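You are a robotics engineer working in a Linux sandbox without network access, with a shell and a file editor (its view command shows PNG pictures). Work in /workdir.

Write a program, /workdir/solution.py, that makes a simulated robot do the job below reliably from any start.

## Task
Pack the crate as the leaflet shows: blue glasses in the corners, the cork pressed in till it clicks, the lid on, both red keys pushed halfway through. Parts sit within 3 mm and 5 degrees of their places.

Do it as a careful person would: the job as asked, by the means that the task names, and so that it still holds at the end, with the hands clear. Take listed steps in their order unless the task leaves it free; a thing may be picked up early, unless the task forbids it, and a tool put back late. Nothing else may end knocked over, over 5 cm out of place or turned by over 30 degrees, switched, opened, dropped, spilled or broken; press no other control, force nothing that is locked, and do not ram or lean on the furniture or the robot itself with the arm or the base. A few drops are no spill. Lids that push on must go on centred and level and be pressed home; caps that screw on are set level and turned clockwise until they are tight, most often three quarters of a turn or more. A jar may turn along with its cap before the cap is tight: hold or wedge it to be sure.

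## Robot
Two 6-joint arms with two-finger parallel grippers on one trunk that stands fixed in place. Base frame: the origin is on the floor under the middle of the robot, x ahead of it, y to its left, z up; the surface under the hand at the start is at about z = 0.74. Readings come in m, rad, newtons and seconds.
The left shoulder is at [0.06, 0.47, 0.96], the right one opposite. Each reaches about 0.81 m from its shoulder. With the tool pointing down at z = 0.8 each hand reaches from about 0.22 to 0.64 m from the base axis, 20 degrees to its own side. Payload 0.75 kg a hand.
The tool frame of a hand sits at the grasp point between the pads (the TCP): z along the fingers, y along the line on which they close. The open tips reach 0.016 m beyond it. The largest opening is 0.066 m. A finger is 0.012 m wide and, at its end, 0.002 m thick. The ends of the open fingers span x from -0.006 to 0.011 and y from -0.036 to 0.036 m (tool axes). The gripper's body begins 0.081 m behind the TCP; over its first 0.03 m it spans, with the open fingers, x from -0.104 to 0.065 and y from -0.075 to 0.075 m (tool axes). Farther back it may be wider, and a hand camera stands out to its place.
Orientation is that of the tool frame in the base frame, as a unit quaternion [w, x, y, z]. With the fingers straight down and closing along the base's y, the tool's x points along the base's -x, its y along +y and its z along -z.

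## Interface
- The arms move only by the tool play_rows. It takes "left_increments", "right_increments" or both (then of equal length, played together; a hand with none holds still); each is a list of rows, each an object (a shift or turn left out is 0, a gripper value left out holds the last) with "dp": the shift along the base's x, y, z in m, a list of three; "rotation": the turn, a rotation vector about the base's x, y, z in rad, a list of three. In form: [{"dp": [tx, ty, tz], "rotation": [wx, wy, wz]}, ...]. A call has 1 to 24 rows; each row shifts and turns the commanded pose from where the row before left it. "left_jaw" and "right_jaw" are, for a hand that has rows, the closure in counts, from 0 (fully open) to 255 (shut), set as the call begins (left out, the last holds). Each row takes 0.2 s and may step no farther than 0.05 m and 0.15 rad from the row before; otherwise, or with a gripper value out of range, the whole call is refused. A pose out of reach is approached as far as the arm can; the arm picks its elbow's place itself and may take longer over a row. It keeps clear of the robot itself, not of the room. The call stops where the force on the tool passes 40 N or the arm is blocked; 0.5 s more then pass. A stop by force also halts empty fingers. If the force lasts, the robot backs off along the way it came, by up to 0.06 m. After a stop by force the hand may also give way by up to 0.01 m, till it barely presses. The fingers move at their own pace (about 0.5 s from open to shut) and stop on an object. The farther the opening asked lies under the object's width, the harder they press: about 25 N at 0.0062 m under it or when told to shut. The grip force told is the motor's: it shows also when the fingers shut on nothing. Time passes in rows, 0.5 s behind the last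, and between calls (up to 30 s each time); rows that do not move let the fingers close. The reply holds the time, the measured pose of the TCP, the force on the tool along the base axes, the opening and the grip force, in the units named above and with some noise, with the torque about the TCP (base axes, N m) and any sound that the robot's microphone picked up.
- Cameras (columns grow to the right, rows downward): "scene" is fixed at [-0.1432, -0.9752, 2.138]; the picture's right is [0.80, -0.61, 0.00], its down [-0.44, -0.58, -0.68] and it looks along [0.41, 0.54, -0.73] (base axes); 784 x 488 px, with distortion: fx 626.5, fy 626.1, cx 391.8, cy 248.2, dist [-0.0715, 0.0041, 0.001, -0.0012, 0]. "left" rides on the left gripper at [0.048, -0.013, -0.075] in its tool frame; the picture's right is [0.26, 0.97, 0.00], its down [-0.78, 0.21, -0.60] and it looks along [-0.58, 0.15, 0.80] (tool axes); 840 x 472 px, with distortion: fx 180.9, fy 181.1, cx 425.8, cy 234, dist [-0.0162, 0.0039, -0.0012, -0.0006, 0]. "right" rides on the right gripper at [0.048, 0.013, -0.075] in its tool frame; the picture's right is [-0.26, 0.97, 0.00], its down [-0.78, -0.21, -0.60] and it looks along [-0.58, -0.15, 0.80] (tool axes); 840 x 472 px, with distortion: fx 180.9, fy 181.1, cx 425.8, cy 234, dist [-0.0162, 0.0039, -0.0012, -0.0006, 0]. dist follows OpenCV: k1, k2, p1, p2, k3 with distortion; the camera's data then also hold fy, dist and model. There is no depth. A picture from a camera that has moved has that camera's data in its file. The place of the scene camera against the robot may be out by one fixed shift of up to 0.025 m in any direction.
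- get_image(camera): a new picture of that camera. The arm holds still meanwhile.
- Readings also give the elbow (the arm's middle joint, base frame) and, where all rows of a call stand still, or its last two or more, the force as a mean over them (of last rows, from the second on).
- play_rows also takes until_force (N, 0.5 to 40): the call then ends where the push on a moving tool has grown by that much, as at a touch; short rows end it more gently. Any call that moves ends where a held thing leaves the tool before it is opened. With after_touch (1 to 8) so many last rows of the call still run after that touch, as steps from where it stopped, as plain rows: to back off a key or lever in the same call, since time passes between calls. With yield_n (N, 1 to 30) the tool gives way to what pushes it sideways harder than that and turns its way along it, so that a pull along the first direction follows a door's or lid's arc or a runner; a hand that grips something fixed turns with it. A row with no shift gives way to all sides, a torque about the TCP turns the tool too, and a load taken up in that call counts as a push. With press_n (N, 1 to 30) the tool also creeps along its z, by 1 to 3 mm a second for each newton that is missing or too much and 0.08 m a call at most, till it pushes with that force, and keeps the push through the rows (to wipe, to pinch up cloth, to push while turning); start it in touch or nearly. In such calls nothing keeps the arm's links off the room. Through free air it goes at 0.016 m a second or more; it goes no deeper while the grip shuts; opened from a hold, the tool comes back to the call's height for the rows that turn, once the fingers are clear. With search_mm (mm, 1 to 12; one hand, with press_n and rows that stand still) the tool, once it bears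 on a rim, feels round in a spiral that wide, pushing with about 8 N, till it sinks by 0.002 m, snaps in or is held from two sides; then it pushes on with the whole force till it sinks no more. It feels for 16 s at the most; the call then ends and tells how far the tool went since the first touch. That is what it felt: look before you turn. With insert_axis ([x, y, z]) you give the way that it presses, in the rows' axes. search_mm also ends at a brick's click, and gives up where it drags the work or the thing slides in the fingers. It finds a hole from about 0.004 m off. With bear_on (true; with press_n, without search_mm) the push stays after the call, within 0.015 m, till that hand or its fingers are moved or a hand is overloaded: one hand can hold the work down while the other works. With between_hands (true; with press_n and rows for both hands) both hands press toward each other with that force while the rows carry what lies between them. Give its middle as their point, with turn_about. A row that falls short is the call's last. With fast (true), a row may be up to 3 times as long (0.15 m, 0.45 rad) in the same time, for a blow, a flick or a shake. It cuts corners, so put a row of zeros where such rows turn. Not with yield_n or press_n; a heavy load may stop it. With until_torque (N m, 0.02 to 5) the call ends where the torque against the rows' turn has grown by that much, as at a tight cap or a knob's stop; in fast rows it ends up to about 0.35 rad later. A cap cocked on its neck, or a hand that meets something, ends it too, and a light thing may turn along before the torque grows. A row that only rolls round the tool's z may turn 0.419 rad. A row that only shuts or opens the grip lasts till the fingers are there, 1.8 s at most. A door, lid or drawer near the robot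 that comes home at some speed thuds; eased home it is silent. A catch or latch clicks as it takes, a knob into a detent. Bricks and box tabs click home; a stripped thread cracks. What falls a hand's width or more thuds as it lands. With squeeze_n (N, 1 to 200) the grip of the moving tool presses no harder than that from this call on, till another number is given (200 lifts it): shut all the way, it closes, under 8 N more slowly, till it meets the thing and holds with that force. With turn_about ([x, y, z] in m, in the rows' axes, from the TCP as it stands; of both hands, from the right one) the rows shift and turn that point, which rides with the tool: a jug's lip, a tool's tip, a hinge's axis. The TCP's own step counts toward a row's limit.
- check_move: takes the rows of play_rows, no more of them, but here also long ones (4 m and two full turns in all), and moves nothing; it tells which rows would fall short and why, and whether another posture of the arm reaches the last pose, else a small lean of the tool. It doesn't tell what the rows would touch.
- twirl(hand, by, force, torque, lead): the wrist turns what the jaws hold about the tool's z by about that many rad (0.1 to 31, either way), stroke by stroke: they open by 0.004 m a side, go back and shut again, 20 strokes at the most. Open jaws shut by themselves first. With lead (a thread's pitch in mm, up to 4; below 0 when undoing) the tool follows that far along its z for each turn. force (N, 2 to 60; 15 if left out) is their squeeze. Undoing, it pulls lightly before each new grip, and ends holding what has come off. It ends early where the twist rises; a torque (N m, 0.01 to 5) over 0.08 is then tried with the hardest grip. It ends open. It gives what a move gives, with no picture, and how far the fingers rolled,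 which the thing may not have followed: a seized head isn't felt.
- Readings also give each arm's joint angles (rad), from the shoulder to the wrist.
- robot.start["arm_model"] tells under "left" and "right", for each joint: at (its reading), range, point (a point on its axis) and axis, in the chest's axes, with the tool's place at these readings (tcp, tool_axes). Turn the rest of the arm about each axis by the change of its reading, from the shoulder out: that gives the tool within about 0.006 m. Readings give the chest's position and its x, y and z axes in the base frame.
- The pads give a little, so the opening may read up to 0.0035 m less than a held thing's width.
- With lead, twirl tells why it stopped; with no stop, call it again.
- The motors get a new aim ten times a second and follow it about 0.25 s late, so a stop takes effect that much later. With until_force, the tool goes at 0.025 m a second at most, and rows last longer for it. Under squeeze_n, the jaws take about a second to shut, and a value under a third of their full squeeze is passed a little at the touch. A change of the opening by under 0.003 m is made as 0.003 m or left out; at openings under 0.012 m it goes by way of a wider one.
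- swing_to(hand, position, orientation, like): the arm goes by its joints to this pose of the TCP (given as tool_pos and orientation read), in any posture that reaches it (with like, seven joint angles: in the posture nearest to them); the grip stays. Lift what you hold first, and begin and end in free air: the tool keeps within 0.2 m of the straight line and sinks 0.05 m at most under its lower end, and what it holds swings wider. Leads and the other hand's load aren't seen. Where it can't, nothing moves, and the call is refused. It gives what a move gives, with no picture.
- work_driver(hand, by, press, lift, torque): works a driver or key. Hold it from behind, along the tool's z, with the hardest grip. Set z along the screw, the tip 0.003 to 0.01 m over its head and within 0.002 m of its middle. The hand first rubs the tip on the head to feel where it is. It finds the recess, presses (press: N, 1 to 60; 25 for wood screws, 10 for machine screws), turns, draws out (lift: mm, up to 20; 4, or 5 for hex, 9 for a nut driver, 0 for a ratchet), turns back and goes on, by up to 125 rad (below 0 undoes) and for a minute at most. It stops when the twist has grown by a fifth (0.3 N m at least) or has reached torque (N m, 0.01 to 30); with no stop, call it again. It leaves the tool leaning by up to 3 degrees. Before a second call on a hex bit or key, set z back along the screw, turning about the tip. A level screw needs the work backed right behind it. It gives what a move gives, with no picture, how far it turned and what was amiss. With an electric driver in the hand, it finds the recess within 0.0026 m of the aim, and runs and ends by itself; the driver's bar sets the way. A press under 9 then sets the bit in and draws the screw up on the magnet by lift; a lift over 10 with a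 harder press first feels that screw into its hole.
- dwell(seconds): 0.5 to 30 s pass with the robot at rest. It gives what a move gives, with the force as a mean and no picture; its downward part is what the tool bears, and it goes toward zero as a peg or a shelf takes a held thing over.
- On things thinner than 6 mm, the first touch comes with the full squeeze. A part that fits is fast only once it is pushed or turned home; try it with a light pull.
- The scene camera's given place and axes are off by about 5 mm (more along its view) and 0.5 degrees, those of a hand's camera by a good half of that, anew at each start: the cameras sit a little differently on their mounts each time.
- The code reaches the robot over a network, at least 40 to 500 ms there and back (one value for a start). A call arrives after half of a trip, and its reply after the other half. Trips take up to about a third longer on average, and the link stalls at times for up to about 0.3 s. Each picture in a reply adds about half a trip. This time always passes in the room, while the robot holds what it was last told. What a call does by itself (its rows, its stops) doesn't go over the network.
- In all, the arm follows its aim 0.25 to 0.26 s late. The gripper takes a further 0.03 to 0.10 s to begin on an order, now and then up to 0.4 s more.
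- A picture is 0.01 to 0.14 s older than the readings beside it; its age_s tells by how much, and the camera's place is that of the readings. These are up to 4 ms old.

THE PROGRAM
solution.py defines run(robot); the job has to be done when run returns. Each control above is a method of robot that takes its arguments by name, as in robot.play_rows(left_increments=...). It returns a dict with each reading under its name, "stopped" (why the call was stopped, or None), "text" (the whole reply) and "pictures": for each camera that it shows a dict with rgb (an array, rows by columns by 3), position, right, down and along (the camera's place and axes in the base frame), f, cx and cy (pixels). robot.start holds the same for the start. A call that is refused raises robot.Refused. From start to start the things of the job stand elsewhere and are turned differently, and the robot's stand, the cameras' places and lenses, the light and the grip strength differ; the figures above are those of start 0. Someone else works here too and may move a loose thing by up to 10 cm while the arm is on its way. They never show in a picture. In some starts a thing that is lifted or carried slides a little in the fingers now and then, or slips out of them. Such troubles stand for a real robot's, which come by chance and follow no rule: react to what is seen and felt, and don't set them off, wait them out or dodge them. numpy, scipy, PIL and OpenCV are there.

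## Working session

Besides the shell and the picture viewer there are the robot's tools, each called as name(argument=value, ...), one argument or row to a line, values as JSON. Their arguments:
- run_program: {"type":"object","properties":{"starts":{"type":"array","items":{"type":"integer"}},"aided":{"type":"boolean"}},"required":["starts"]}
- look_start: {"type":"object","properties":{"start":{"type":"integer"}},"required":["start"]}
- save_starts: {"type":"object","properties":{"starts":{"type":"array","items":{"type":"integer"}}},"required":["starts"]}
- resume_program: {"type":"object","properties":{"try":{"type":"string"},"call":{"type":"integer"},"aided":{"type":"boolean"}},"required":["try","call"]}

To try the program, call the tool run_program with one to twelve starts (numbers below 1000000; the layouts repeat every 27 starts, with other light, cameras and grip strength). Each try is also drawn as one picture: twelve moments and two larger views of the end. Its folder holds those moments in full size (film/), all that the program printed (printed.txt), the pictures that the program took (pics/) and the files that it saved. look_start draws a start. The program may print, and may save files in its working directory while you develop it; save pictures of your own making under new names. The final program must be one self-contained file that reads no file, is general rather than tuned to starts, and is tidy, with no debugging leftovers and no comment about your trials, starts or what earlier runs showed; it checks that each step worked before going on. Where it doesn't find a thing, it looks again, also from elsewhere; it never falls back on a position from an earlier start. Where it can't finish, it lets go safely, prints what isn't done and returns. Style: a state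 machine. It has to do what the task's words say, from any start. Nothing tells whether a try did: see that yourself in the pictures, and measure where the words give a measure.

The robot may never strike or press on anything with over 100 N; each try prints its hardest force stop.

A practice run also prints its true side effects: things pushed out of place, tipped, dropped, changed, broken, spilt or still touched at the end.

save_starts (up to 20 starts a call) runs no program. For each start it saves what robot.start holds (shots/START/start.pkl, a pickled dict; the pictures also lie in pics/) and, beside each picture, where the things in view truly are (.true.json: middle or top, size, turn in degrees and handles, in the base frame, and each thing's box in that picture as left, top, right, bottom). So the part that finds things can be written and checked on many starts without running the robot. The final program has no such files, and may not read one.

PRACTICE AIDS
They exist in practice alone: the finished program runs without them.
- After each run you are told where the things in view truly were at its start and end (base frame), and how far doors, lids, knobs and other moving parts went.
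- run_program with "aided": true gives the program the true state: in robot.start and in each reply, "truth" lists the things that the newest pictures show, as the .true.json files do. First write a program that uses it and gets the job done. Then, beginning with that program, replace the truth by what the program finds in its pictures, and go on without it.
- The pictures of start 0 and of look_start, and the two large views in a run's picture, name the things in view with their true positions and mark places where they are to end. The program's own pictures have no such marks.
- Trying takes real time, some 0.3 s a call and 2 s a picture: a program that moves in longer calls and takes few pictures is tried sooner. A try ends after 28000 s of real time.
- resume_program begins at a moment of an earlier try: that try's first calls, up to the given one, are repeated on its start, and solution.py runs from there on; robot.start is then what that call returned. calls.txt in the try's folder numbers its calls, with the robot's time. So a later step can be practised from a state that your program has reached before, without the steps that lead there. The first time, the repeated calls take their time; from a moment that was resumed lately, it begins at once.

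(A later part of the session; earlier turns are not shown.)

View /workdir/v/a.png

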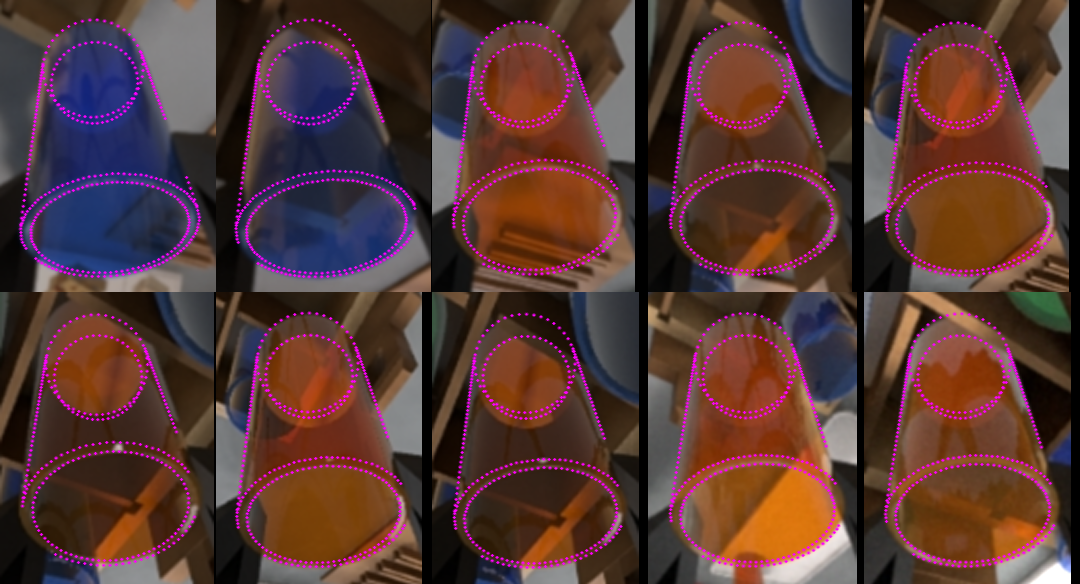

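```bash
cd /workdir; wc -l src/*.py; cat src/a_head.py src/e_arm.py
```

```text
    95 src/a_head.py
   106 src/b_shape.py
   261 src/c_view.py
   121 src/d_models.py
   225 src/e_arm.py
    67 src/f_calib.py
   296 src/g_world.py
   302 src/h_plan.py
   227 src/i_scout.py
   479 src/j_job.py
  2179 total
"""Packs the crate of the cordial set as its leaflet shows."""
from collections import namedtuple
from copy import copy
from functools import cached_property, lru_cache
from itertools import chain, product

import cv2
import numpy as np
from scipy.optimize import least_squares
from scipy.spatial import ConvexHull, cKDTree
from scipy.spatial.transform import Rotation

MM = 1e-3
DEG = np.pi / 180
TABLE = 0.74
HANDS = ("left", "right")
EX, EY, EZ = np.eye(3)


class Trouble(Exception):
    """A step did not work; the state machine decides what follows."""


# ---------------------------------------------------------------- geometry


def turn(vector):
    """Rotation matrix of a rotation vector."""
    return cv2.Rodrigues(np.asarray(vector, float))[0]


def turn_of(matrix):
    """Rotation vector of a rotation matrix."""
    return Rotation.from_matrix(matrix[:3, :3]).as_rotvec()


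def frame(position=(0, 0, 0), rotation=None):
    pose = np.eye(4)
    pose[:3, 3] = position
    if rotation is not None:
        pose[:3, :3] = rotation
    return pose


def flat(x, y, z=TABLE, yaw=0.0):
    """Pose of an upright thing."""
    return frame((x, y, z), turn(yaw * EZ))


def inverse(pose):
    back = pose[:3, :3].T
    return frame(-back @ pose[:3, 3], back)


def apply(pose, points):
    return np.asarray(points) @ pose[:3, :3].T + pose[:3, 3]


def nudge(step):
    """Pose of six numbers: a shift and a rotation vector."""
    return frame(step[:3], turn(step[3:6]))


def shifted(pose, shift):
    return frame(pose[:3, 3] + shift, pose[:3, :3])


def difference(pose, other):
    """Shift and turn, in the outer axes, that lead from `other` to `pose`."""
    return np.r_[pose[:3, 3] - other[:3, 3], turn_of(pose[:3, :3] @ other[:3, :3].T)]


def stepped(pose, step):
    """The pose after a shift and a turn about its own origin, in the outer axes."""
    return frame(pose[:3, 3] + step[:3], turn(step[3:6]) @ pose[:3, :3])


def yaw_of(pose):
    return np.arctan2(pose[1, 0], pose[0, 0])


def tilt_of(pose):
    return np.arccos(np.clip(pose[2, 2], -1, 1))


def wrap(angle, period=2 * np.pi):
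    return (angle + period / 2) % period - period / 2


def unit(vector):
    return vector / np.maximum(np.linalg.norm(vector, axis=-1, keepdims=True), 1e-12)


def size(vector):
    return float(np.linalg.norm(vector))
# ---------------------------------------------------------------- arms

UPPER_ARM, ELBOW_OFFSET, FOREARM, WRIST = 0.30594, 0.1974, 0.3, 0.1997
JOINT_LOW = np.array([-3.0, -1.7, 0.3, -2.6, 0.15, -2.9])
JOINT_HIGH = np.array([3.0, 1.205, 3.0, 2.6, 2.1, 2.9])
TURNABOUT = np.array([1, 1, 3, 2, 2, 2]) * MM
STIFFNESS = np.array([240, 240, 200, 140, 140, 100])
FULL_OPENING = 0.066
FLICK = np.array([0, 0, 0, 0, 0, 0.017])  # more than the dead band of the robot's own solver, which then solves anew


def about_z(angle):
    c, s = np.cos(angle), np.sin(angle)
    return np.array([[c, -s, 0], [s, c, 0], [0, 0, 1]])


def about_y(angle):
    c, s = np.cos(angle), np.sin(angle)
    return np.array([[c, 0, s], [0, 1, 0], [-s, 0, c]])


def pointing(heading, lean=0.0, roll=0.0):
    """Tool axes: fingers down, leaning towards the heading, then rolled about themselves."""
    return about_z(heading) @ about_y(np.pi - lean) @ about_z(roll)


class Arm:
    """One arm. It takes and gives true poses; the motors' readings and soft joints stay inside."""

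    def __init__(self, robot, hand):
        self.robot, self.hand = robot, hand
        self.side = 1 if hand == "left" else -1
        self.shoulder = np.array([0.06, 0.47 * self.side, 0.96])
        self.signs = np.array([-1, 1, 1, -1, 1, -1]) if hand == "left" else np.ones(6)
        self.errors = np.zeros(9)
        axes = np.array([[0.256 * self.side, 0.96666, 0], [-0.7759, 0.20527 * self.side, -0.5965], [-0.5765, 0.1531 * self.side, 0.8026]])
        self.mount = frame((0.048, -0.013 * self.side, -0.075), turn(turn_of(axes.T)))
        self.learnt = np.zeros((2, 6))
        self.slack = np.zeros(6)
        self.aim = self.view = None
        self.calls = 0  # since the robot's aim was last known exactly; it drifts a little with each
        self.heard, self.gentle = "", False
        self._read(robot.start)
        self.told_mount = inverse(self._forward(self.joints)) @ View(robot.start["pictures"][hand]).pose

    # -- kinematics

    def _forward(self, joints):
        waist = about_z(joints[0])
        forearm = waist @ about_y(joints[1] + joints[2])
        axes = forearm @ about_z(joints[3]) @ about_y(joints[4]) @ about_z(joints[5])
        upper = waist @ about_y(joints[1] + ELBOW_OFFSET)[:, 2]
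        return frame(self.shoulder + UPPER_ARM * upper + FOREARM * forearm[:, 2] + WRIST * axes[:, 2], axes)

    def _jacobian(self, joints, point=(0, 0, 0)):
        here = self._forward(joints) @ frame(point)
        return np.array([difference(self._forward(joints + step) @ frame(point), here) for step in np.eye(6) * 1e-5]).T / 1e-5

    def pose_at(self, joints, errors=None):
        """The tool's true pose at these readings; `errors` are joint offsets and the stand's shift."""
        errors = self.errors if errors is None else errors
        return shifted(self._forward(joints + errors[:6]), errors[6:])

    @property
    def pose(self):
        return self.pose_at(self.joints)

    def stretch(self, pose):
        """Distance from the shoulder to the wrist."""
        return size(pose[:3, 3] - WRIST * pose[:3, 2] - self.shoulder - self.errors[6:])

    def solve(self, pose, reach=0.603):
        """The readings at which the tool truly has this pose, or None."""
        wrist = pose[:3, 3] - WRIST * pose[:3, 2] - self.shoulder - self.errors[6:]
        span = size(wrist)
        if not 0.12 < span < reach:
            return None
        waist, slope = np.arctan2(wrist[1], wrist[0]), np.arccos(wrist[2] / span)
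        upper = slope - np.arccos((UPPER_ARM**2 + span**2 - FOREARM**2) / (2 * UPPER_ARM * span)) - ELBOW_OFFSET
        fore = slope + np.arccos((FOREARM**2 + span**2 - UPPER_ARM**2) / (2 * FOREARM * span))
        rest = (about_z(waist) @ about_y(fore)).T @ pose[:3, :3]
        angles = np.arctan2(rest[1, 2], rest[0, 2]), np.arccos(np.clip(rest[2, 2], -1, 1)), np.arctan2(rest[2, 1], -rest[2, 0])
        joints = np.array([waist, upper, fore - upper, *angles]) - self.errors[:6]
        return joints if (joints > JOINT_LOW).all() and (joints < JOINT_HIGH).all() else None

    def strain(self, pose):
        """How awkward a pose is: 0 for an easy one, infinite for one out of reach."""
        joints, stretch = self.solve(pose, 0.6), self.stretch(pose)
        if joints is None or stretch < 0.27 or joints[4] < 0.25:
            return np.inf
        excess = [(stretch - 0.56) / 0.025, (0.38 - stretch) / 0.05, (0.9 - joints[4]) / 0.4, (abs(joints[5]) - 1.6) / 1.0]
        return (np.clip(excess, 0, None) ** 2).sum()

    def heading(self, point):
        return np.arctan2(point[1] - self.shoulder[1], point[0] - self.shoulder[0])

    # -- soft joints

    def _read(self, reply):
        joints = np.delete(reply[self.hand + "_joint angles"], 2) * self.signs
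        miss = reply[self.hand + "_tool_pos"] - self._forward(joints)[:3, 3]
        self.joints = joints + np.linalg.pinv(self._jacobian(joints)[:3], 0.05) @ miss
        self.opening = reply[self.hand + "_grip_width"]
        self.force = np.array(reply[self.hand + "_force"])
        self.heard += str(reply.get("heard") or "")
        self.reply = reply

    def _lag(self, joints, slack):
        """How far the aim must lead each joint; `slack` is -1 or 1 for a joint that moves that way."""
        forearm = FOREARM * np.sin(joints[1] + joints[2])
        wrist = UPPER_ARM * np.sin(joints[1] + ELBOW_OFFSET) + forearm
        back = np.array([-2.7, -3.6 - 85 * wrist, -6.6 - 25 * forearm, -2.5, -5, -3]) * MM + self.learnt[0]
        ahead = np.array([2.9, 8 - 25 * wrist, 1, 2.3, 1, 3.2]) * MM + self.learnt[1]
        return (back + ahead) / 2 + slack * (ahead - back) / 2

    def _send(self, aims, **options):
        """Plays the aims as rows, split where one would be too long."""
        rows = []
        for aim in aims:
            step = difference(self._forward(aim), self._forward(self.aim))
            count = int(max(size(step[:3]) / 0.049, size(step[3:]) / 0.147)) + 1
            rows += [{"dp": (step[:3] / count).tolist(), "rotation": (step[3:] / count).tolist()}] * count
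            self.aim = aim
        for first in range(0, len(rows), 24):
            self._read(self.robot.play_rows(**{self.hand + "_increments": rows[first:first + 24]}, **options))
            self.calls += 1
            if self.reply["stopped"]:
                self.slack = np.zeros(6)
                self.aim = self.joints + self._lag(self.joints, self.slack)
                raise Trouble(f"the {self.hand} arm was stopped: {self.reply['stopped']}")

    def follow(self, path, free=True):
        """Goes along a list of readings, leading each joint by its lag."""
        before, aims, travel = self.joints, [], np.zeros(6)
        extra = self.aim - before - self._lag(before, self.slack)
        for joints in path:
            step = joints - before
            travel = np.where(step * travel < 0, 0, travel) + step
            slack = (self.slack + step / TURNABOUT).clip(-1, 1)
            if not aims and abs(slack - self.slack)[1] > 0.7:
                aims += [before + self._lag(before, 0.85 * slack) + extra] * 2
            extra = extra * np.exp(-abs(step) / 0.04)
            self.slack, before = slack, joints
            aims.append(joints + self._lag(joints, slack) + extra)
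        self._send(aims + aims[-1:])
        self.short = size(difference(self.pose_at(path[-1]), self.pose)[:3])
        if self.short > 0.025:
            self.swing(self.joints)
            raise Trouble(f"the {self.hand} arm fell short")
        if free and abs(travel[1]) > 0.05:
            self.learnt[int(travel[1] > 0), 1] += 0.4 * np.clip(path[-1][1] - self.joints[1], -0.02, 0.02)

    def line(self, pose, pace=0.015, free=True):
        """Moves the tool straight to a pose, by `pace` a row."""
        here = self.pose
        step = difference(pose, here)
        count = int(max(size(step[:3]) / pace, size(step[3:]) / (5 * pace))) + 1
        path = [self.solve(stepped(here, step * (k + 1) / count), 0.6055) for k in range(count)]
        if any(joints is None for joints in path):
            raise Trouble(f"the {self.hand} arm cannot go straight there")
        self.follow(path, free)

    def sweep(self, start, goal):
        """Readings on the way between two sets of them, eased at both ends."""
        step = difference(self.pose_at(goal), self.pose_at(start))
        count = int(max(size(step[:3]) / 0.028, size(step[3:]) / 0.1, size(goal - start) / 0.13)) + 2
        share = np.arange(1, count + 1) / count
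        return list(start + np.outer(share - np.sin(2 * np.pi * share) / 14, goal - start))

    def creep(self, pose, point, across=0.9 * MM, lever=0.03):
        """Comes down onto a pose in small steps, unless held up, while the wrist takes out the sideways miss at a point of the tool."""
        scale, owed = np.array([1, 1, 0.1]), 0
        for _ in range(12):
            here = self.pose @ frame(point)
            miss = difference(pose @ frame(point), here)
            if miss[2] > -1.2 * MM and size(miss[:2]) + lever * abs(miss[5]) < across or owed > 8 * MM:
                break
            slopes = self._jacobian(self.joints + self.errors[:6], point)
            onward = np.r_[miss[:2] * (size(miss[:2]) > 3 * MM), np.clip(miss[2] + 0.8 * MM, -2.5 * MM, 0), 0, 0, 0]
            step = np.linalg.solve(slopes.T @ slopes + 0.02**2 * np.eye(6), slopes.T @ onward)
            wrist, wanted = slopes[[0, 1, 5], 3:] * scale[:, None], (miss - onward)[[0, 1, 5]] * scale
            step[3:] += 0.6 * np.linalg.solve(wrist.T @ wrist + 0.03**2 * np.eye(3), wrist.T @ wanted).clip(-0.02, 0.02)
            aim = self.aim + step
            self._send([aim - FLICK, aim, aim])
            owed = max(owed + apply(self.pose, point)[2] - here[2, 3] - onward[2], 0)
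            across += 0.05 * MM

    def press(self, force, point):
        """Bears straight down at a point of the tool for a moment."""
        rest = self.aim
        give = -force * self._jacobian(self.joints + self.errors[:6], point)[2] / STIFFNESS
        self._send([rest + give * share for share in (*np.arange(1, 9) / 8, 1, 1, 1, 0.6, 0.3, 0, 0)])

    def swing(self, joints):
        """Lets the robot swing the arm through free air, which also makes its aim known."""
        aim = joints + self._lag(joints, 0)
        pose, like = self._forward(aim), np.insert(aim * self.signs, 2, 0)
        quaternion = np.roll(Rotation.from_matrix(pose[:3, :3]).as_quat(), 1)
        self._read(self.robot.swing_to(hand=self.hand, position=pose[:3, 3].tolist(), orientation=quaternion.tolist(), like=like.tolist()))
        self.aim, self.slack, self.calls = aim, np.zeros(6), 0

    def jaws(self, opening, gently=False):
        options = {self.hand + "_jaw": int(np.clip(round(255 * (1 - opening / FULL_OPENING)), 0, 255))}
        if gently != self.gentle:
            options["squeeze_n"], self.gentle = 10 if gently else 200, gently
        self._send([self.aim] * (8 if gently else 4), **options)

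    def grips(self, width):
        return max(width - 4.5 * MM, 0.6 * MM) < self.opening < width + 3.5 * MM and self.reply[self.hand + "_finger_force"] > 3

    # -- camera

    def look(self):
        view = View(self.robot.get_image(camera=self.hand)["pictures"][self.hand])
        crept = difference(view.pose @ inverse(self.told_mount), self._forward(self.joints))
        self.joints = self.joints + np.linalg.pinv(self._jacobian(self.joints), 0.01) @ crept
        self.view = self.place_view(view, self.joints, self.opening)
        return view

    def place_view(self, view, joints, opening):
        """Gives a view its camera's pose, as far as the arm's errors are known by now."""
        view.arm, view.joints, view.opening = self, joints, opening
        view.pose = self.pose_at(joints) @ self.mount
        view.screens = [(fingers(round(opening / MM)), inverse(self.mount))]
        return view
```

```bash
cd /workdir; cat src/b_shape.py src/c_view.py
```

```text
# ---------------------------------------------------------------- shapes


def box(xs, ys, zs):
    return np.array(list(product(xs, ys, zs)), float)


def loop(points):
    return [(a, b) for a, b in zip(points, [*points[1:], points[0]])]


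def rectangle(x, y, z, centre=(0, 0)):
    return [(centre[0] + a * x, centre[1] + b * y, z) for a, b in ((1, 1), (-1, 1), (-1, -1), (1, -1))]


def circle(radius, z, count=24):
    angles = np.arange(count) * 2 * np.pi / count
    return np.c_[radius * np.cos(angles), radius * np.sin(angles), np.full(count, z)]


def stack(*loops):
    """The edges of a solid through loops with equally many corners."""
    return [edge for points in loops for edge in loop(points)] + [pair for a, b in zip(loops, loops[1:]) for pair in zip(a, b)]


class Shape:
    """A rigid thing, given in millimetres: convex solids, and the edges that show in a picture."""

    def __init__(self, solids, edges=(), opaque=True):
        self.corners = [np.array(solid, float) * MM for solid in solids]
        self.hulls = [ConvexHull(corners) for corners in self.corners]
        faces = [np.unique(hull.equations.round(7), axis=0) for hull in self.hulls]
        most = max(len(f) for f in faces)
        self.faces = np.array([f[np.arange(most) % len(f)] for f in faces])
        self.edges = np.array(edges, float).reshape(-1, 2, 3) * MM
        self.opaque = opaque
        self.vertices = np.concatenate(self.corners)
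        self.low, self.high = self.vertices.min(0), self.vertices.max(0)
        self.middle = (self.low + self.high) / 2
        self.radius = np.linalg.norm(self.vertices - self.middle, axis=1).max()

    def outline(self, eye):
        """The edges to look for from a point of view."""
        return self.edges

    def hides(self, eye, points, margin):
        """Which of the points are out of sight behind the solids, grown by the margin."""
        rays, middle = points - eye, self.middle - eye
        nearest = (rays @ middle / (rays * rays).sum(1)).clip(0, 1)
        close = np.linalg.norm(nearest[:, None] * rays - middle, axis=1) < self.radius + abs(margin)
        if close.any():
            normals, offsets = self.faces[..., :3], self.faces[..., 3]
            start = normals @ eye + offsets - margin
            slope = (rays[close] @ normals.reshape(-1, 3).T).reshape(-1, *start.shape)
            crossing = -start / np.where(np.abs(slope) < 1e-12, 1e-12, slope)
            entry = np.where(slope < 0, crossing, 0).max(2).clip(0)
            leave = np.where(slope >= 0, crossing, 1).min(2).clip(max=1)
            close[close] = (entry < leave).any(1)
        return close

    def distance(self, points):
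        """A lower bound of each point's distance from the solids; negative inside."""
        heights = (points @ self.faces[..., :3].reshape(-1, 3).T).reshape(len(points), *self.faces.shape[:2])
        return (heights + self.faces[..., 3]).max(2).min(1)

    @cached_property
    def wire(self):
        """Points every few millimetres along the creases of the solids."""
        points = [self.vertices]
        for hull in self.hulls:
            for face, (corners, beside) in enumerate(zip(hull.simplices, hull.neighbors)):
                for k, other in enumerate(beside):
                    if other > face and hull.equations[face, :3] @ hull.equations[other, :3] < 0.99:
                        a, b = hull.points[np.delete(corners, k)]
                        points.append(np.linspace(a, b, int(size(b - a) / (5 * MM)) + 2)[1:-1])
        points = np.concatenate(points)
        return points[np.unique((points / (2 * MM)).round(), axis=0, return_index=True)[1]]

    @cached_property
    def cloud(self):
        """Points spread through the solids, and points spread round them."""
        random = np.random.default_rng(0)
        inner = random.uniform(self.low, self.high, (3000, 3))
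        rim = 4 * MM + 0.15 * self.radius
        outer = random.uniform(self.low - rim, self.high + rim, (600, 3))
        return inner[self.distance(inner) < -0.5 * MM][:70], outer[self.distance(outer) > 0]


class Round(Shape):
    """A thing turned on a lathe: runs of (radius, height) that each make a convex solid, and rings."""

    def __init__(self, runs, rings, opaque=True):
        solids = [np.concatenate([circle(*point, 12) for point in run]) for run in runs]
        super().__init__(solids, [edge for ring in rings for edge in loop(circle(*ring))], opaque)
        self.flanks = np.array([pair for run in runs for pair in zip(run, run[1:])], float) * MM

    def outline(self, eye):
        radii, heights = self.flanks[..., 0], self.flanks[..., 1]
        taper = (radii[:, 1] - radii[:, 0]) / (heights[:, 1] - heights[:, 0])
        cosine = (radii[:, 0] + taper * (eye[2] - heights[:, 0])) / max(size(eye[:2]), 1e-6)
        radii = radii * (abs(cosine) < 1)[:, None]
        sides = []
        for sign in (-1, 1):
            angle = (np.arctan2(eye[1], eye[0]) + sign * np.arccos(cosine.clip(-1, 1)))[:, None]
            sides.append(np.dstack([radii * np.cos(angle), radii * np.sin(angle), np.where(radii > 0, heights, self.middle[2])]))
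        return np.concatenate([self.edges, *sides])
# ---------------------------------------------------------------- pictures


Tint = namedtuple("Tint", "hue width saturation value")


class Picture:
    """Colours, and the fields that are worked out from them."""

    def __init__(self, colour):
        self.colour = colour

    def sample(self, pixels, image=None):
        """Colours at an array of rows by columns of pixels."""
        pixels = pixels.astype(np.float32)
        image = self.colour if image is None else image
        return cv2.remap(image, pixels[..., 0], pixels[..., 1], cv2.INTER_LINEAR, borderMode=cv2.BORDER_REPLICATE)

    @lru_cache(maxsize=8)
    def stain(self, tint):
        """How much each pixel has a tint, from 0 to 1."""
        hue, saturation, value = cv2.split(cv2.cvtColor(self.colour, cv2.COLOR_RGB2HSV))
        match = np.minimum.reduce([(tint.width - abs(wrap(hue - tint.hue, 360))) / (0.4 * tint.width),
                                   (saturation - tint.saturation) / 0.12, (value - tint.value) / 0.04])
        return (match + 0.5).clip(0, 1).astype(np.float32)

    @lru_cache(maxsize=22)
    def grain(self, blur):
        """The direction of the picture's edges as a doubled angle, blurred."""
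        if blur:
            return cv2.GaussianBlur(self.grain(0), (0, 0), blur) * max(1.0, 0.8 * blur)
        level = cv2.transform(self.colour, np.array([[1 / 3, 1 / 3, 1 / 3, 0.12]]))
        dx, dy = (cv2.Sobel(self.colour, -1, *order, scale=1 / 8) for order in ((1, 0), (0, 1)))
        xx, yy, xy = (cv2.transform(both, np.ones((1, 3))) for both in (dx * dx, dy * dy, dx * dy))
        return np.dstack([xx - yy, 2 * xy]) / (xx + yy + (0.05 * level) ** 2)[..., None]


class View(Picture):
    """A picture with its lens. `pose` is the camera's place, as well as it is known."""

    def __init__(self, data):
        self.rgb = np.asarray(data["rgb"])
        self.focal = np.array([data["f"], data.get("fy", data["f"])], float)
        self.centre = np.array([data["cx"], data["cy"]], float)
        self.lens = np.array(data.get("dist", np.zeros(5)), float)
        u, _, v = np.linalg.svd(np.array([data["right"], data["down"], data["along"]], float).T)
        self.pose = frame(data["position"], u @ v)
        self.limits = np.array(self.rgb.shape[1::-1]) - 1
        self.screens = []

    @property
    @lru_cache(maxsize=6)
    def colour(self):
        """The picture scaled so that the room's grey is neutral and 0.5 bright."""
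        colour = self.rgb.astype(np.float32)
        few = colour[::6, ::6].reshape(-1, 3)
        grey = np.ones(3)
        for spread in (0.3, 0.2, 0.12):
            scaled = few / grey * grey.mean()
            top = scaled.max(1) + 1
            plain = scaled[top - scaled.min(1) < spread * top]
            if len(plain) > 50:
                light = plain.sum(1)
                low, high = np.percentile(light, (60, 90))
                grey = plain[(light >= low) & (light <= high)].mean(0) * grey / grey.mean()
        return cv2.GaussianBlur(colour * (0.5 / grey).astype(np.float32), (0, 0), 0.6)

    def project(self, points):
        """Pixels of points given in the camera's axes."""
        depth = np.maximum(points[..., 2], 1e-4)
        x, y = (points[..., 0] / depth).clip(-4, 4), (points[..., 1] / depth).clip(-4, 4)
        k1, k2, p1, p2, k3 = self.lens.tolist()
        r2 = x * x + y * y
        radial = 1 + r2 * (k1 + r2 * (k2 + r2 * k3))
        u = x * radial + 2 * p1 * x * y + p2 * (r2 + 2 * x * x)
        v = y * radial + p1 * (r2 + 2 * y * y) + 2 * p2 * x * y
        return np.stack([u * float(self.focal[0]) + float(self.centre[0]), v * float(self.focal[1]) + float(self.centre[1])], -1)

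    def pixels(self, points):
        """Pixels of points given in the room's axes."""
        return self.project(apply(inverse(self.pose), points))

    def rays(self, pixels):
        """Lines of sight in the camera's axes."""
        matrix = np.array([[self.focal[0], 0, self.centre[0]], [0, self.focal[1], self.centre[1]], [0, 0, 1]])
        pixels = np.asarray(pixels, float).reshape(-1, 1, 2)
        plain = cv2.undistortPointsIter(pixels, matrix, self.lens, None, None, (3, 30, 1e-8))[:, 0]
        return np.c_[plain, np.ones(len(plain))]

    def on_level(self, pixels, height):
        """Where lines of sight meet a level plane."""
        rays = self.rays(pixels) @ self.pose[:3, :3].T
        return self.pose[:3, 3] + rays * (height - self.pose[2, 3]) / np.minimum(rays[:, 2:], -1e-6)

    def shows(self, points, others=()):
        """Which points, in the camera's axes, lie in the picture and not behind the hands or other shapes."""
        pixels = self.project(points)
        good = (points[:, 2] > 0.01) & (pixels >= 3).all(1) & (pixels <= self.limits - 3).all(1)
        for shapes, margin in ((self.screens, 1.2 * MM), (others, -0.25 * MM)):
            for shape, pose in shapes:
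                back = inverse(pose)
                good[good] = ~shape.hides(back[:3, 3], apply(back, points[good]), margin)
        return good


class Trace:
    """Points along the visible edges of a shape in one view, and the picture's edges near them."""

    def __init__(self, view, shape, seen, others=(), spacing=5.0):
        """`seen` is the shape's pose in the camera's axes; `others` are shapes with such poses."""
        self.view, self.shape = view, shape
        eye = inverse(seen)[:3, 3]
        edges = shape.outline(eye)
        lengths = np.linalg.norm(edges[:, 1] - edges[:, 0], axis=1)
        ranges = np.linalg.norm(edges.mean(1) - eye, axis=1)
        counts = np.clip(np.round(lengths / ranges * view.focal[0] / spacing), lengths > 0, 40).astype(int)
        index = np.repeat(np.arange(len(edges)), counts)
        share = (np.arange(len(index)) - (np.cumsum(counts) - counts)[index] + 0.5) / counts[index]
        points = edges[index, 0] + share[:, None] * (edges[index, 1] - edges[index, 0])
        good = view.shows(apply(seen, points), others)
        if shape.opaque:
            good[good] = ~shape.hides(eye, points[good], -0.25 * MM)
        self.index, self.share, self.points = index[good], share[good], points[good]
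        self.ahead = self.points + 0.5 * MM * unit(edges[self.index, 1] - edges[self.index, 0])
        self.count = len(self.points)

    def locate(self, seen):
        self.origin = self.view.project(apply(seen, self.points))
        self.tangent = unit(self.view.project(apply(seen, self.ahead)) - self.origin)
        self.normal = self.tangent[:, ::-1] * (1, -1)

    def scores(self, poses, blur):
        """How well the picture's edges run along the points, for many poses at once."""
        pixels = self.view.project(spread_out(poses, np.r_[self.points, self.ahead]))
        origin = pixels[:, :self.count]
        along = unit(pixels[:, self.count:] - origin)
        grain = self.view.sample(origin, self.view.grain(blur))
        match = grain[..., 0] * (along[..., 1] ** 2 - along[..., 0] ** 2) - grain[..., 1] * 2 * along[..., 0] * along[..., 1]
        return (match.clip(-0.2, 0.8) * ((origin > 0) & (origin < self.view.limits)).all(2)).mean(1)

    def search(self, seen, reach):
        """Finds the steps of colour that lie across each point, within reach."""
        self.locate(seen)
        offsets = np.arange(-reach - 1.5, reach + 1.6, 0.5)
        line = self.origin[:, None] + offsets[:, None] * self.normal[:, None]
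        profile = sum(self.view.sample(line + k * self.tangent[:, None]) for k in (-1.5, -0.5, 0.5, 1.5)) / 4
        slope = np.linalg.norm(profile[:, 2:] - profile[:, :-2], axis=2)
        before, here, after = slope[:, :-2], slope[:, 1:-1], slope[:, 2:]
        strength = here / (profile[:, 2:-2].mean(2) + 0.12)
        strength = np.where((here >= before) & (here > after), strength**2 / (strength**2 + 0.07**2), 0)
        spots = offsets[2:-2] + 0.25 * (before - after) / np.minimum(before - 2 * here + after, -1e-9)
        best = np.argsort(-strength, axis=1)[:, :6]
        self.spots = np.take_along_axis(spots, best, 1).clip(-reach - 1, reach + 1)
        self.strength = np.take_along_axis(strength, best, 1)
        self.strength[self.strength < 0.08] = 0
        self.weight = np.ones(self.count)
        for a, b in cKDTree(self.origin).query_pairs(3.5):
            gap = abs((self.origin[a] - self.origin[b]) @ self.normal[a])
            if self.index[a] != self.index[b] and 0.4 < gap < 2.2 and abs(self.tangent[a] @ self.tangent[b]) > 0.9:
                self.weight[[a, b]] = 0.15

    def offsets(self, seen):
        return ((self.view.project(apply(seen, self.points)) - self.origin) * self.normal).sum(1)

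    def pull(self, offsets, width):
        """For each point, how far the likely step lies from it, and how sure that is."""
        gaps = self.spots - offsets[:, None]
        odds = self.strength * np.exp(-0.5 * (gaps / width) ** 2)
        total = odds.sum(1)
        return (odds * gaps).sum(1) / (total + 1e-9), self.weight * total / (total + 0.15)


class Patch:
    """Points that should have a shape's tint in one view, and points round it that should not."""

    def __init__(self, view, shape, tint, seen, others=()):
        self.view, self.image = view, view.stain(tint)
        inner, outer = shape.cloud
        eye = inverse(seen)[:3, 3]
        outer = outer[~shape.hides(eye, eye + 3 * (outer - eye), 0.006 * size(eye))][:70]
        self.inner, self.outer = (points[view.shows(apply(seen, points), others)] for points in (inner, outer))
        self.share = len(self.inner) / len(inner)

    def means(self, poses):
        """The mean tint inside and outside, for many poses at once."""
        return [self.view.sample(self.view.project(spread_out(poses, points)), self.image).mean(1)
                if len(points) > 3 else np.zeros(len(poses)) for points in (self.inner, self.outer)]


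def spread_out(poses, points):
    """The points under each of many poses."""
    return (points @ poses[:, :3, :3].transpose(0, 2, 1) + poses[:, None, :3, 3]).astype(np.float32)


def hunt(sights, spread, tint=None, count=500):
    """Searches for the six numbers x at which shapes best match pictures; gives a few, best first.

    A sight is (view, shape, outer, inner, others): the shape's pose in the camera's axes is outer x inner.
    """
    random = np.random.default_rng(count)
    traces = [(Trace(view, shape, outer @ inner, others, 9.0), outer, inner) for view, shape, outer, inner, others in sights]
    traces = [entry for entry in traces if entry[0].count >= 3]
    patches = [(Patch(view, shape, tint, outer @ inner, others), outer, inner) for view, shape, outer, inner, others in sights if tint]
    steps = random.normal(size=(2 * count, 6)) * spread
    steps[0] = 0
    for blur, shrink, colour in ((4, 0.35, 0.6), (2.5, 0.17, 0.4), (1.6, 0.08, 0.3), (1.1, 0, 0.2)):
        moves = np.tile(np.eye(4), (len(steps), 1, 1))
        moves[:, :3, :3], moves[:, :3, 3] = Rotation.from_rotvec(steps[:, 3:]).as_matrix(), steps[:, :3]
        score = -0.002 * ((steps / spread) ** 2).sum(1)
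        for trace, outer, inner in traces:
            score += trace.scores(outer @ moves @ inner, blur) * trace.count / sum(t.count for t, _, _ in traces)
        for patch, outer, inner in patches:
            inside, outside = patch.means(outer @ moves @ inner)
            score += colour * (inside - 0.7 * outside) * patch.share / (sum(p.share for p, _, _ in patches) + 1e-6)
        best = steps[np.argsort(-score)[:count // 20]]
        steps = np.r_[best, best[random.integers(len(best), size=count)] + random.normal(size=(count, 6)) * spread * shrink]
    return best


class Fit:
    """Fits numbers, each with a prior spread about zero, so that shapes lie on a picture's edges.

    `scene(x)` lists (view, shape, pose in that camera's axes, other shapes that may hide it).
    """

    def __init__(self, scene, spread, start=None):
        self.scene, self.spread = scene, np.array(spread, float)
        self.x = np.zeros(len(self.spread)) if start is None else np.array(start, float)
        self.support, self.count, self.supports = 0.0, 0, []
        self.covariance = np.diag(self.spread**2)

    def refine(self, reaches=(6, 3)):
        for reach in reaches:
            parts = self.scene(self.x)
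            traces = [Trace(view, shape, seen, others) for view, shape, seen, others in parts]
            used = [k for k, trace in enumerate(traces) if trace.count >= 3]
            if not used:
                self.support, self.count, self.supports, self.traces = 0.0, 0, [0.0] * len(parts), traces
                return self
            for k in used:
                traces[k].search(parts[k][2], reach)

            def offsets(x):
                now = self.scene(x)
                return [traces[k].offsets(now[k][2]) for k in used]

            base = np.concatenate(offsets(self.x))
            slopes = np.array([(np.concatenate(offsets(self.x + step)) - base) * 100 for step in np.diag(self.spread) / 100]).T
            for width in np.geomspace(max(reach / 2, 0.8), max(reach / 8, 0.6), 7):
                pulls = [traces[k].pull(offset, width) for k, offset in zip(used, offsets(self.x))]
                gaps, weights = (np.concatenate(part) for part in zip(*pulls))
                weighted = slopes.T * weights / (1.5 * width) ** 2
                normal = weighted @ slopes + np.eye(len(self.x))
                self.x = self.x + self.spread * np.linalg.solve(normal, weighted @ gaps - self.x / self.spread)
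        self.covariance = np.linalg.inv(normal) * np.outer(self.spread, self.spread)
        self.supports = [0.0] * len(parts)
        for k, (_, weight) in zip(used, pulls):
            self.supports[k] = weight.sum() / traces[k].weight.sum()
        self.traces, self.count = traces, len(weights)
        self.support = weights.sum() / sum(traces[k].weight.sum() for k in used)
        return self
```

```bash
cd /workdir; cat src/d_models.py src/f_calib.py
```

```text
# ---------------------------------------------------------------- the things, in millimetres

FLOOR, WALL_TOP, POST_SHOULDER, LID_TOP, POST_TOP = 7.5, 51.0, 81.0, 89.0, 115.7
PITCH, TENON, CORK_SEAT = 55.0, 94.5, 49.2
BOARD, RAIL_TOP, RACK_SLOTS, TRAY_FLOOR = 8.0, 22.7, -11.6 + 34 * np.arange(4), 4.0


def crate_shape():
    """Origin under its middle; the posts stand on its y axis."""
    wall, chamfer, hole = WALL_TOP, POST_TOP - 4.2, 106.3
    solids = [box((-90, 90), (-90, 90), (0, FLOOR))]
    edges = stack(rectangle(90, 90, 0), rectangle(90, 90, wall)) + stack(rectangle(81, 81, FLOOR), rectangle(81, 81, wall))
    for a, b in product((-1, 1), repeat=2):
        for at in (b * PITCH / 2 - 1.9, b * PITCH / 2 + 1.9):
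            edges += [((81 * a, at, 10), (81 * a, at, 46)), ((at, 81 * a, 10), (at, 81 * a, 46))]
        near, far = (30 * a, 90 * b), (30 * a, 99 * b)
        edges += loop([(*far, 0), (*far, POST_SHOULDER), (*near, POST_SHOULDER), (*near, wall)])[:3]
        for y in (90 * b, 99 * b):
            edges += [((15 * a, y, POST_SHOULDER), (30 * a, y, POST_SHOULDER)), ((15 * a, y, POST_SHOULDER), (15 * a, y, chamfer))]
    for b in (-1, 1):
        post, top = (90 * b, 99 * b), rectangle(13, 2.5, POST_TOP, (0, TENON * b))
        solids += [box((-90, 90), (81 * b, 90 * b), (0, wall)), box((81 * b, 90 * b), (-90, 90), (0, wall)),
                   box((-30, 30), post, (0, POST_SHOULDER)), box((-15, 15), post, (0, LID_TOP)),
                   box((-15, -6.4), post, (0, chamfer)), box((6.4, 15), post, (0, chamfer)),
                   [*box((-15, 15), post, (hole, chamfer)), *top]]
        edges += loop(top) + [((-30, 99 * b, 0), (30, 99 * b, 0))]
        for y in post:
            edges += loop([(-6.4, y, LID_TOP), (6.4, y, LID_TOP), (6.4, y, hole), (-6.4, y, hole)]) + [((-15, y, chamfer), (15, y, chamfer))]
    return Shape(solids, edges)


def divider_shape(slots_up):
    """Origin under its middle; it runs along its y axis."""
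    half = [(23.8, 42), (25.7, 35), (25.7, 20.5), (29.3, 20.5), (29.3, 35), (31.2, 42), (81.5, 42), (84, 35), (84, 7), (81.5, 0)]
    profile = [(y, z if slots_up else 42 - z) for y, z in half + [(-y, z) for y, z in half[::-1]]]
    faces = [[(x, y, z) for y, z in profile] for x in (-1.5, 1.5)]
    return Shape([faces[0] + faces[1]], loop(faces[0]) + loop(faces[1]))


def rack_shape():
    """Origin under the middle of its board; the rails run along its y axis."""
    solids, edges = [box((-103.5, 103.5), (-109, 109), (0, BOARD))], stack(rectangle(103.5, 109, 0), rectangle(103.5, 109, BOARD))
    for x, b in product(RACK_SLOTS, (-1, 1)):
        solids.append(box((x + 2.4 * b, x + 8 * b), (-70, 70), (BOARD, RAIL_TOP)))
        edges += loop(rectangle(2.8, 70, RAIL_TOP, (x + 5.2 * b, 0))) + [((x + 8 * b, -70, BOARD), (x + 8 * b, 70, BOARD))]
    return Shape(solids, edges)


def lid_shape():
    """Origin under its middle; the slots lie on its y axis."""
    edges = stack(rectangle(90.2, 112.2, 0), rectangle(90.2, 112.2, 7.8)) + stack(rectangle(49.8, 8.8, 8), rectangle(49.6, 8.6, 33.6))
    for b in (-1, 1):
        edges += loop(rectangle(15.8, 5.2, 7.8, (0, TENON * b)))
    return Shape([box((-90, 90), (-112, 112), (0, 7.8)), box((-49.6, 49.6), (-8.6, 8.6), (0, 33.6))], edges)


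def key_shape():
    """Origin at its middle; it runs along its y axis."""
    loops = [[(a * x, y, b * z) for a, b in ((1, 1), (-1, 1), (-1, -1), (1, -1))]
             for x, y, z in ((4, -27, 6), (6, -20, 8), (6, 20, 8), (4, 27, 6))]
    return Shape([np.concatenate(loops)], stack(*loops))


def leaflet_shape():
    """Origin at the middle of its foot; it leans back along its x axis."""
    sheet = [(height * np.sin(0.5), y, 1 + height * np.cos(0.5)) for y, height in ((-210, 0), (210, 0), (210, 297), (-210, 297))]
    return Shape([sheet + [(145, y, z) for y in (-210, 210) for z in (0, 260)]], loop(sheet))


def joined(parts):
    """One shape of several, each with a pose."""
    return Shape([apply(pose, corners) / MM for shape, pose in parts for corners in shape.corners],
                 np.concatenate([apply(pose, shape.edges) / MM for shape, pose in parts]))


CRATE, RACK, LID, KEY, LEAFLET = crate_shape(), rack_shape(), lid_shape(), key_shape(), leaflet_shape()
STAND = Shape([box((80, 183), (-620, 620), (0, 96))])  # the front of the block that carries the arms
TRAY = Shape([box((70 * a, 73 * a), (-140, 140), (0, 12)) for a in (-1, 1)] + [box((-73, 73), (137 * a, 140 * a), (0, 12)) for a in (-1, 1)]
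             + [box((-73, 73), (-140, 140), (0, TRAY_FLOOR))])
SLOTS_UP, SLOTS_DOWN = divider_shape(True), divider_shape(False)
FLASK = Round([[(23.3, 0), (23.3, 34.5), (12.4, 46)], [(12.4, 46), (12.4, 57.2)]], [(23.3, 0), (23.3, 34.5), (12.4, 57.2), (9.4, 57.2)])
CORKED = Round([[(23.3, 0), (23.3, 34.5), (12.4, 46)], [(12.4, 46), (12.4, 69.2)]], [(23.3, 0), (23.3, 34.5), (12.4, 57.2), (12.4, 69.2)])
CORK_RUNS = [(8, 0), (8.8, 8)], [(12.4, 8), (12.4, 20)]
CORK, CORK_PLUG, CORK_HEAD = Round(CORK_RUNS, [(8, 0), (12.4, 8), (12.4, 20)]), Round(CORK_RUNS[:1], []), Round(CORK_RUNS[1:], [])
GLASS = Round([[(18, 0), (21.2, 70)]], [(21.2, 70), (18.9, 70), (15, 7.8), (18, 0)], opaque=False)

FINGER_POINTS = np.array([
    (10.8, -0.3, 14.8), (-1.1, -0.4, 15.1), (-23.7, 5.7, -48.4), (8.5, 1.8, 14.7), (19.3, 24.2, -38.4), (2.3, 1.5, -2.5),
    (-16.6, 6.6, -56.0), (10.4, 5.6, -43.8), (15.0, 7.1, -56.0), (18.8, 7.8, -59.0), (18.8, 7.8, -70.4), (19.2, 25.9, -59.1),
    (19.0, 26.1, -70.4), (-18.1, 7.1, -60.0), (-18.1, 7.0, -70.5), (12.0, 7.6, -62.3), (0.2, 7.4, -62.3), (-11.4, 7.2, -62.3)])
KNUCKLE = np.array([(24 + 6.5 * np.cos(a), y, -52.5 + 7 * np.sin(a)) for a in np.arange(10) * np.pi / 5 for y in (7, 26.5)])
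BLADE = np.array([*box((-1.5, 11), (0, 2), (15.5,)), (21.5, 5, -38), (21.5, 25, -38), (-26, 6, -50), *box((-32,), (9, 26), (-52,)),
                  *box((-22, 21), (8, 26), (-72,))])
PAD = np.array([5, 0, 12]) * MM
HAND_BODY = Shape([box((-24, 18), (-76, 76), (-98, -70)), box((-42, 31), (-25, 25), (-145, -90)), box((18, 66), (-24, 24), (-94, -71)),
                   [*box((-112, -42), (-23, 23), (-140,)), (-112, 23, -100), (-112, -23, -100), *box((-100, -58), (-23, 23), (-94,))],
                   box((-36, 36), (-36, 36), (-225, -145))])


def both_fingers(points, opening):
    """The points of the finger on the +y side, and their mirror image, at an opening in metres."""
    points = np.asarray(points, float) + (0, opening / MM / 2, 0)
    return [points, points * (1, -1, 1)]


def finger_marks(points=FINGER_POINTS):
    """The fingers' edges and screw holes that their own camera sees."""
    edges = [points[[a, b]] for a, b in ((0, 1), (1, 2), (3, 4), (5, 6), (5, 7), (6, 8), (9, 10), (11, 12), (13, 14))]
    return edges + [edge for centre in points[15:] for edge in loop(centre + circle(1.15, 0, 6)[:, [0, 2, 1]])]


@lru_cache(maxsize=None)
def fingers(millimetres):
    """Both fingers at an opening, as solids."""
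    return Shape(both_fingers(BLADE, millimetres * MM) + both_fingers(KNUCKLE, millimetres * MM))


def marked_fingers(opening, points=FINGER_POINTS):
    """Both fingers at an opening, with the marks by which the camera's mounting is measured."""
    solids = both_fingers(KNUCKLE * (0.95, 1, 1), opening) + both_fingers(box((-17, 19), (8.6, 25), (-70, -60)), opening)
    return Shape(solids, np.concatenate(both_fingers(finger_marks(points), opening)))
# ---------------------------------------------------------------- calibration

Sighting = namedtuple("Sighting", "arm joints seen root landmark")


def refit(sights, spread, starts, reaches=(6, 3, 2.5)):
    """The best edge fit of a hunt's sights from several starting points."""
    def scene(x):
        return [(view, shape, outer @ nudge(x) @ inner, others) for view, shape, outer, inner, others in sights]
    fits = [Fit(scene, spread, start).refine(reaches[:-1]) for start in starts]
    return max(fits, key=lambda fit: fit.support).refine(reaches[-1:])


def measure_mount(arm, views):
    """Finds where the camera truly sits on the gripper, from the fingers in its pictures."""
    shape = marked_fingers(arm.opening)
    for view in views:
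        view.screens = []
    sights = [(view, shape, inverse(arm.mount), np.eye(4), ()) for view in views]
    spread = np.r_[[3 * MM] * 3, [0.25 * DEG] * 3]
    fit = refit(sights, spread, hunt(sights, spread)[[0, 4, 12]])
    if fit.support > 0.45:
        lopsided = np.array([0.25 * MM, -0.35 * MM * arm.side, 0, -0.05 * DEG * arm.side, -0.2 * DEG, 0])
        arm.mount = nudge(lopsided) @ inverse(nudge(fit.x)) @ arm.mount
    return fit


class Calibration:
    """Finds both arms' joint offsets from their pictures of things that stand level and still."""

    SPREAD = np.r_[np.array([1, 1, 1, 4, 4, 4]) * DEG, [10 * MM] * 3]

    def __init__(self, arms):
        self.arms, self.sightings, self.landmarks = arms, [], []

    def locate(self, view, shape, pose, spread, tint=None, others=()):
        """A sighting's numbers: the shape's pose in the camera's axes, and the root of its weight."""
        pivot = inverse(view.arm.mount)
        sights = [(view, shape, pivot, inverse(view.pose @ pivot) @ pose, others)]
        fit = refit(sights, 2 * spread + np.r_[[4 * MM] * 3, [2 * DEG] * 3], hunt(sights, spread, tint)[[0, 8]])
        floor = np.diag(np.r_[[0.4 * MM] * 3, [0.1 * DEG] * 3] ** 2)
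        root = np.linalg.cholesky(np.linalg.inv(fit.covariance + floor)).T
        return nudge(fit.x) @ sights[0][3], root, fit

    def add(self, view, seen, root):
        """Enters a sighting of the newest landmark."""
        self.sightings.append(Sighting(view.arm, view.joints, seen, root, len(self.landmarks) - 1))
        self.solve()

    def solve(self):
        arms = list(self.arms)

        def places(x):
            return [stepped(pose, [*step[:2], 0, 0, 0, step[2]]) for pose, step in zip(self.landmarks, x[18:].reshape(-1, 3))]

        def misses(x):
            poses = places(x)
            errors = {arm: x[9 * k:9 * k + 9] for k, arm in enumerate(arms)}
            gaps = [s.root @ difference(inverse(s.arm.pose_at(s.joints, errors[s.arm])) @ poses[s.landmark] @ inverse(s.seen), np.eye(4))
                    for s in self.sightings]
            return np.r_[np.ravel(gaps), x[:18] / np.tile(self.SPREAD, 2), x[18:]]

        start = np.r_[arms[0].errors, arms[1].errors, np.zeros(3 * len(self.landmarks))]
        result = least_squares(misses, start, x_scale=0.01, loss="soft_l1", f_scale=2.0, max_nfev=15)
        self.landmarks = places(result.x)
        for k, arm in enumerate(arms):
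            arm.errors = result.x[9 * k:9 * k + 9]
```

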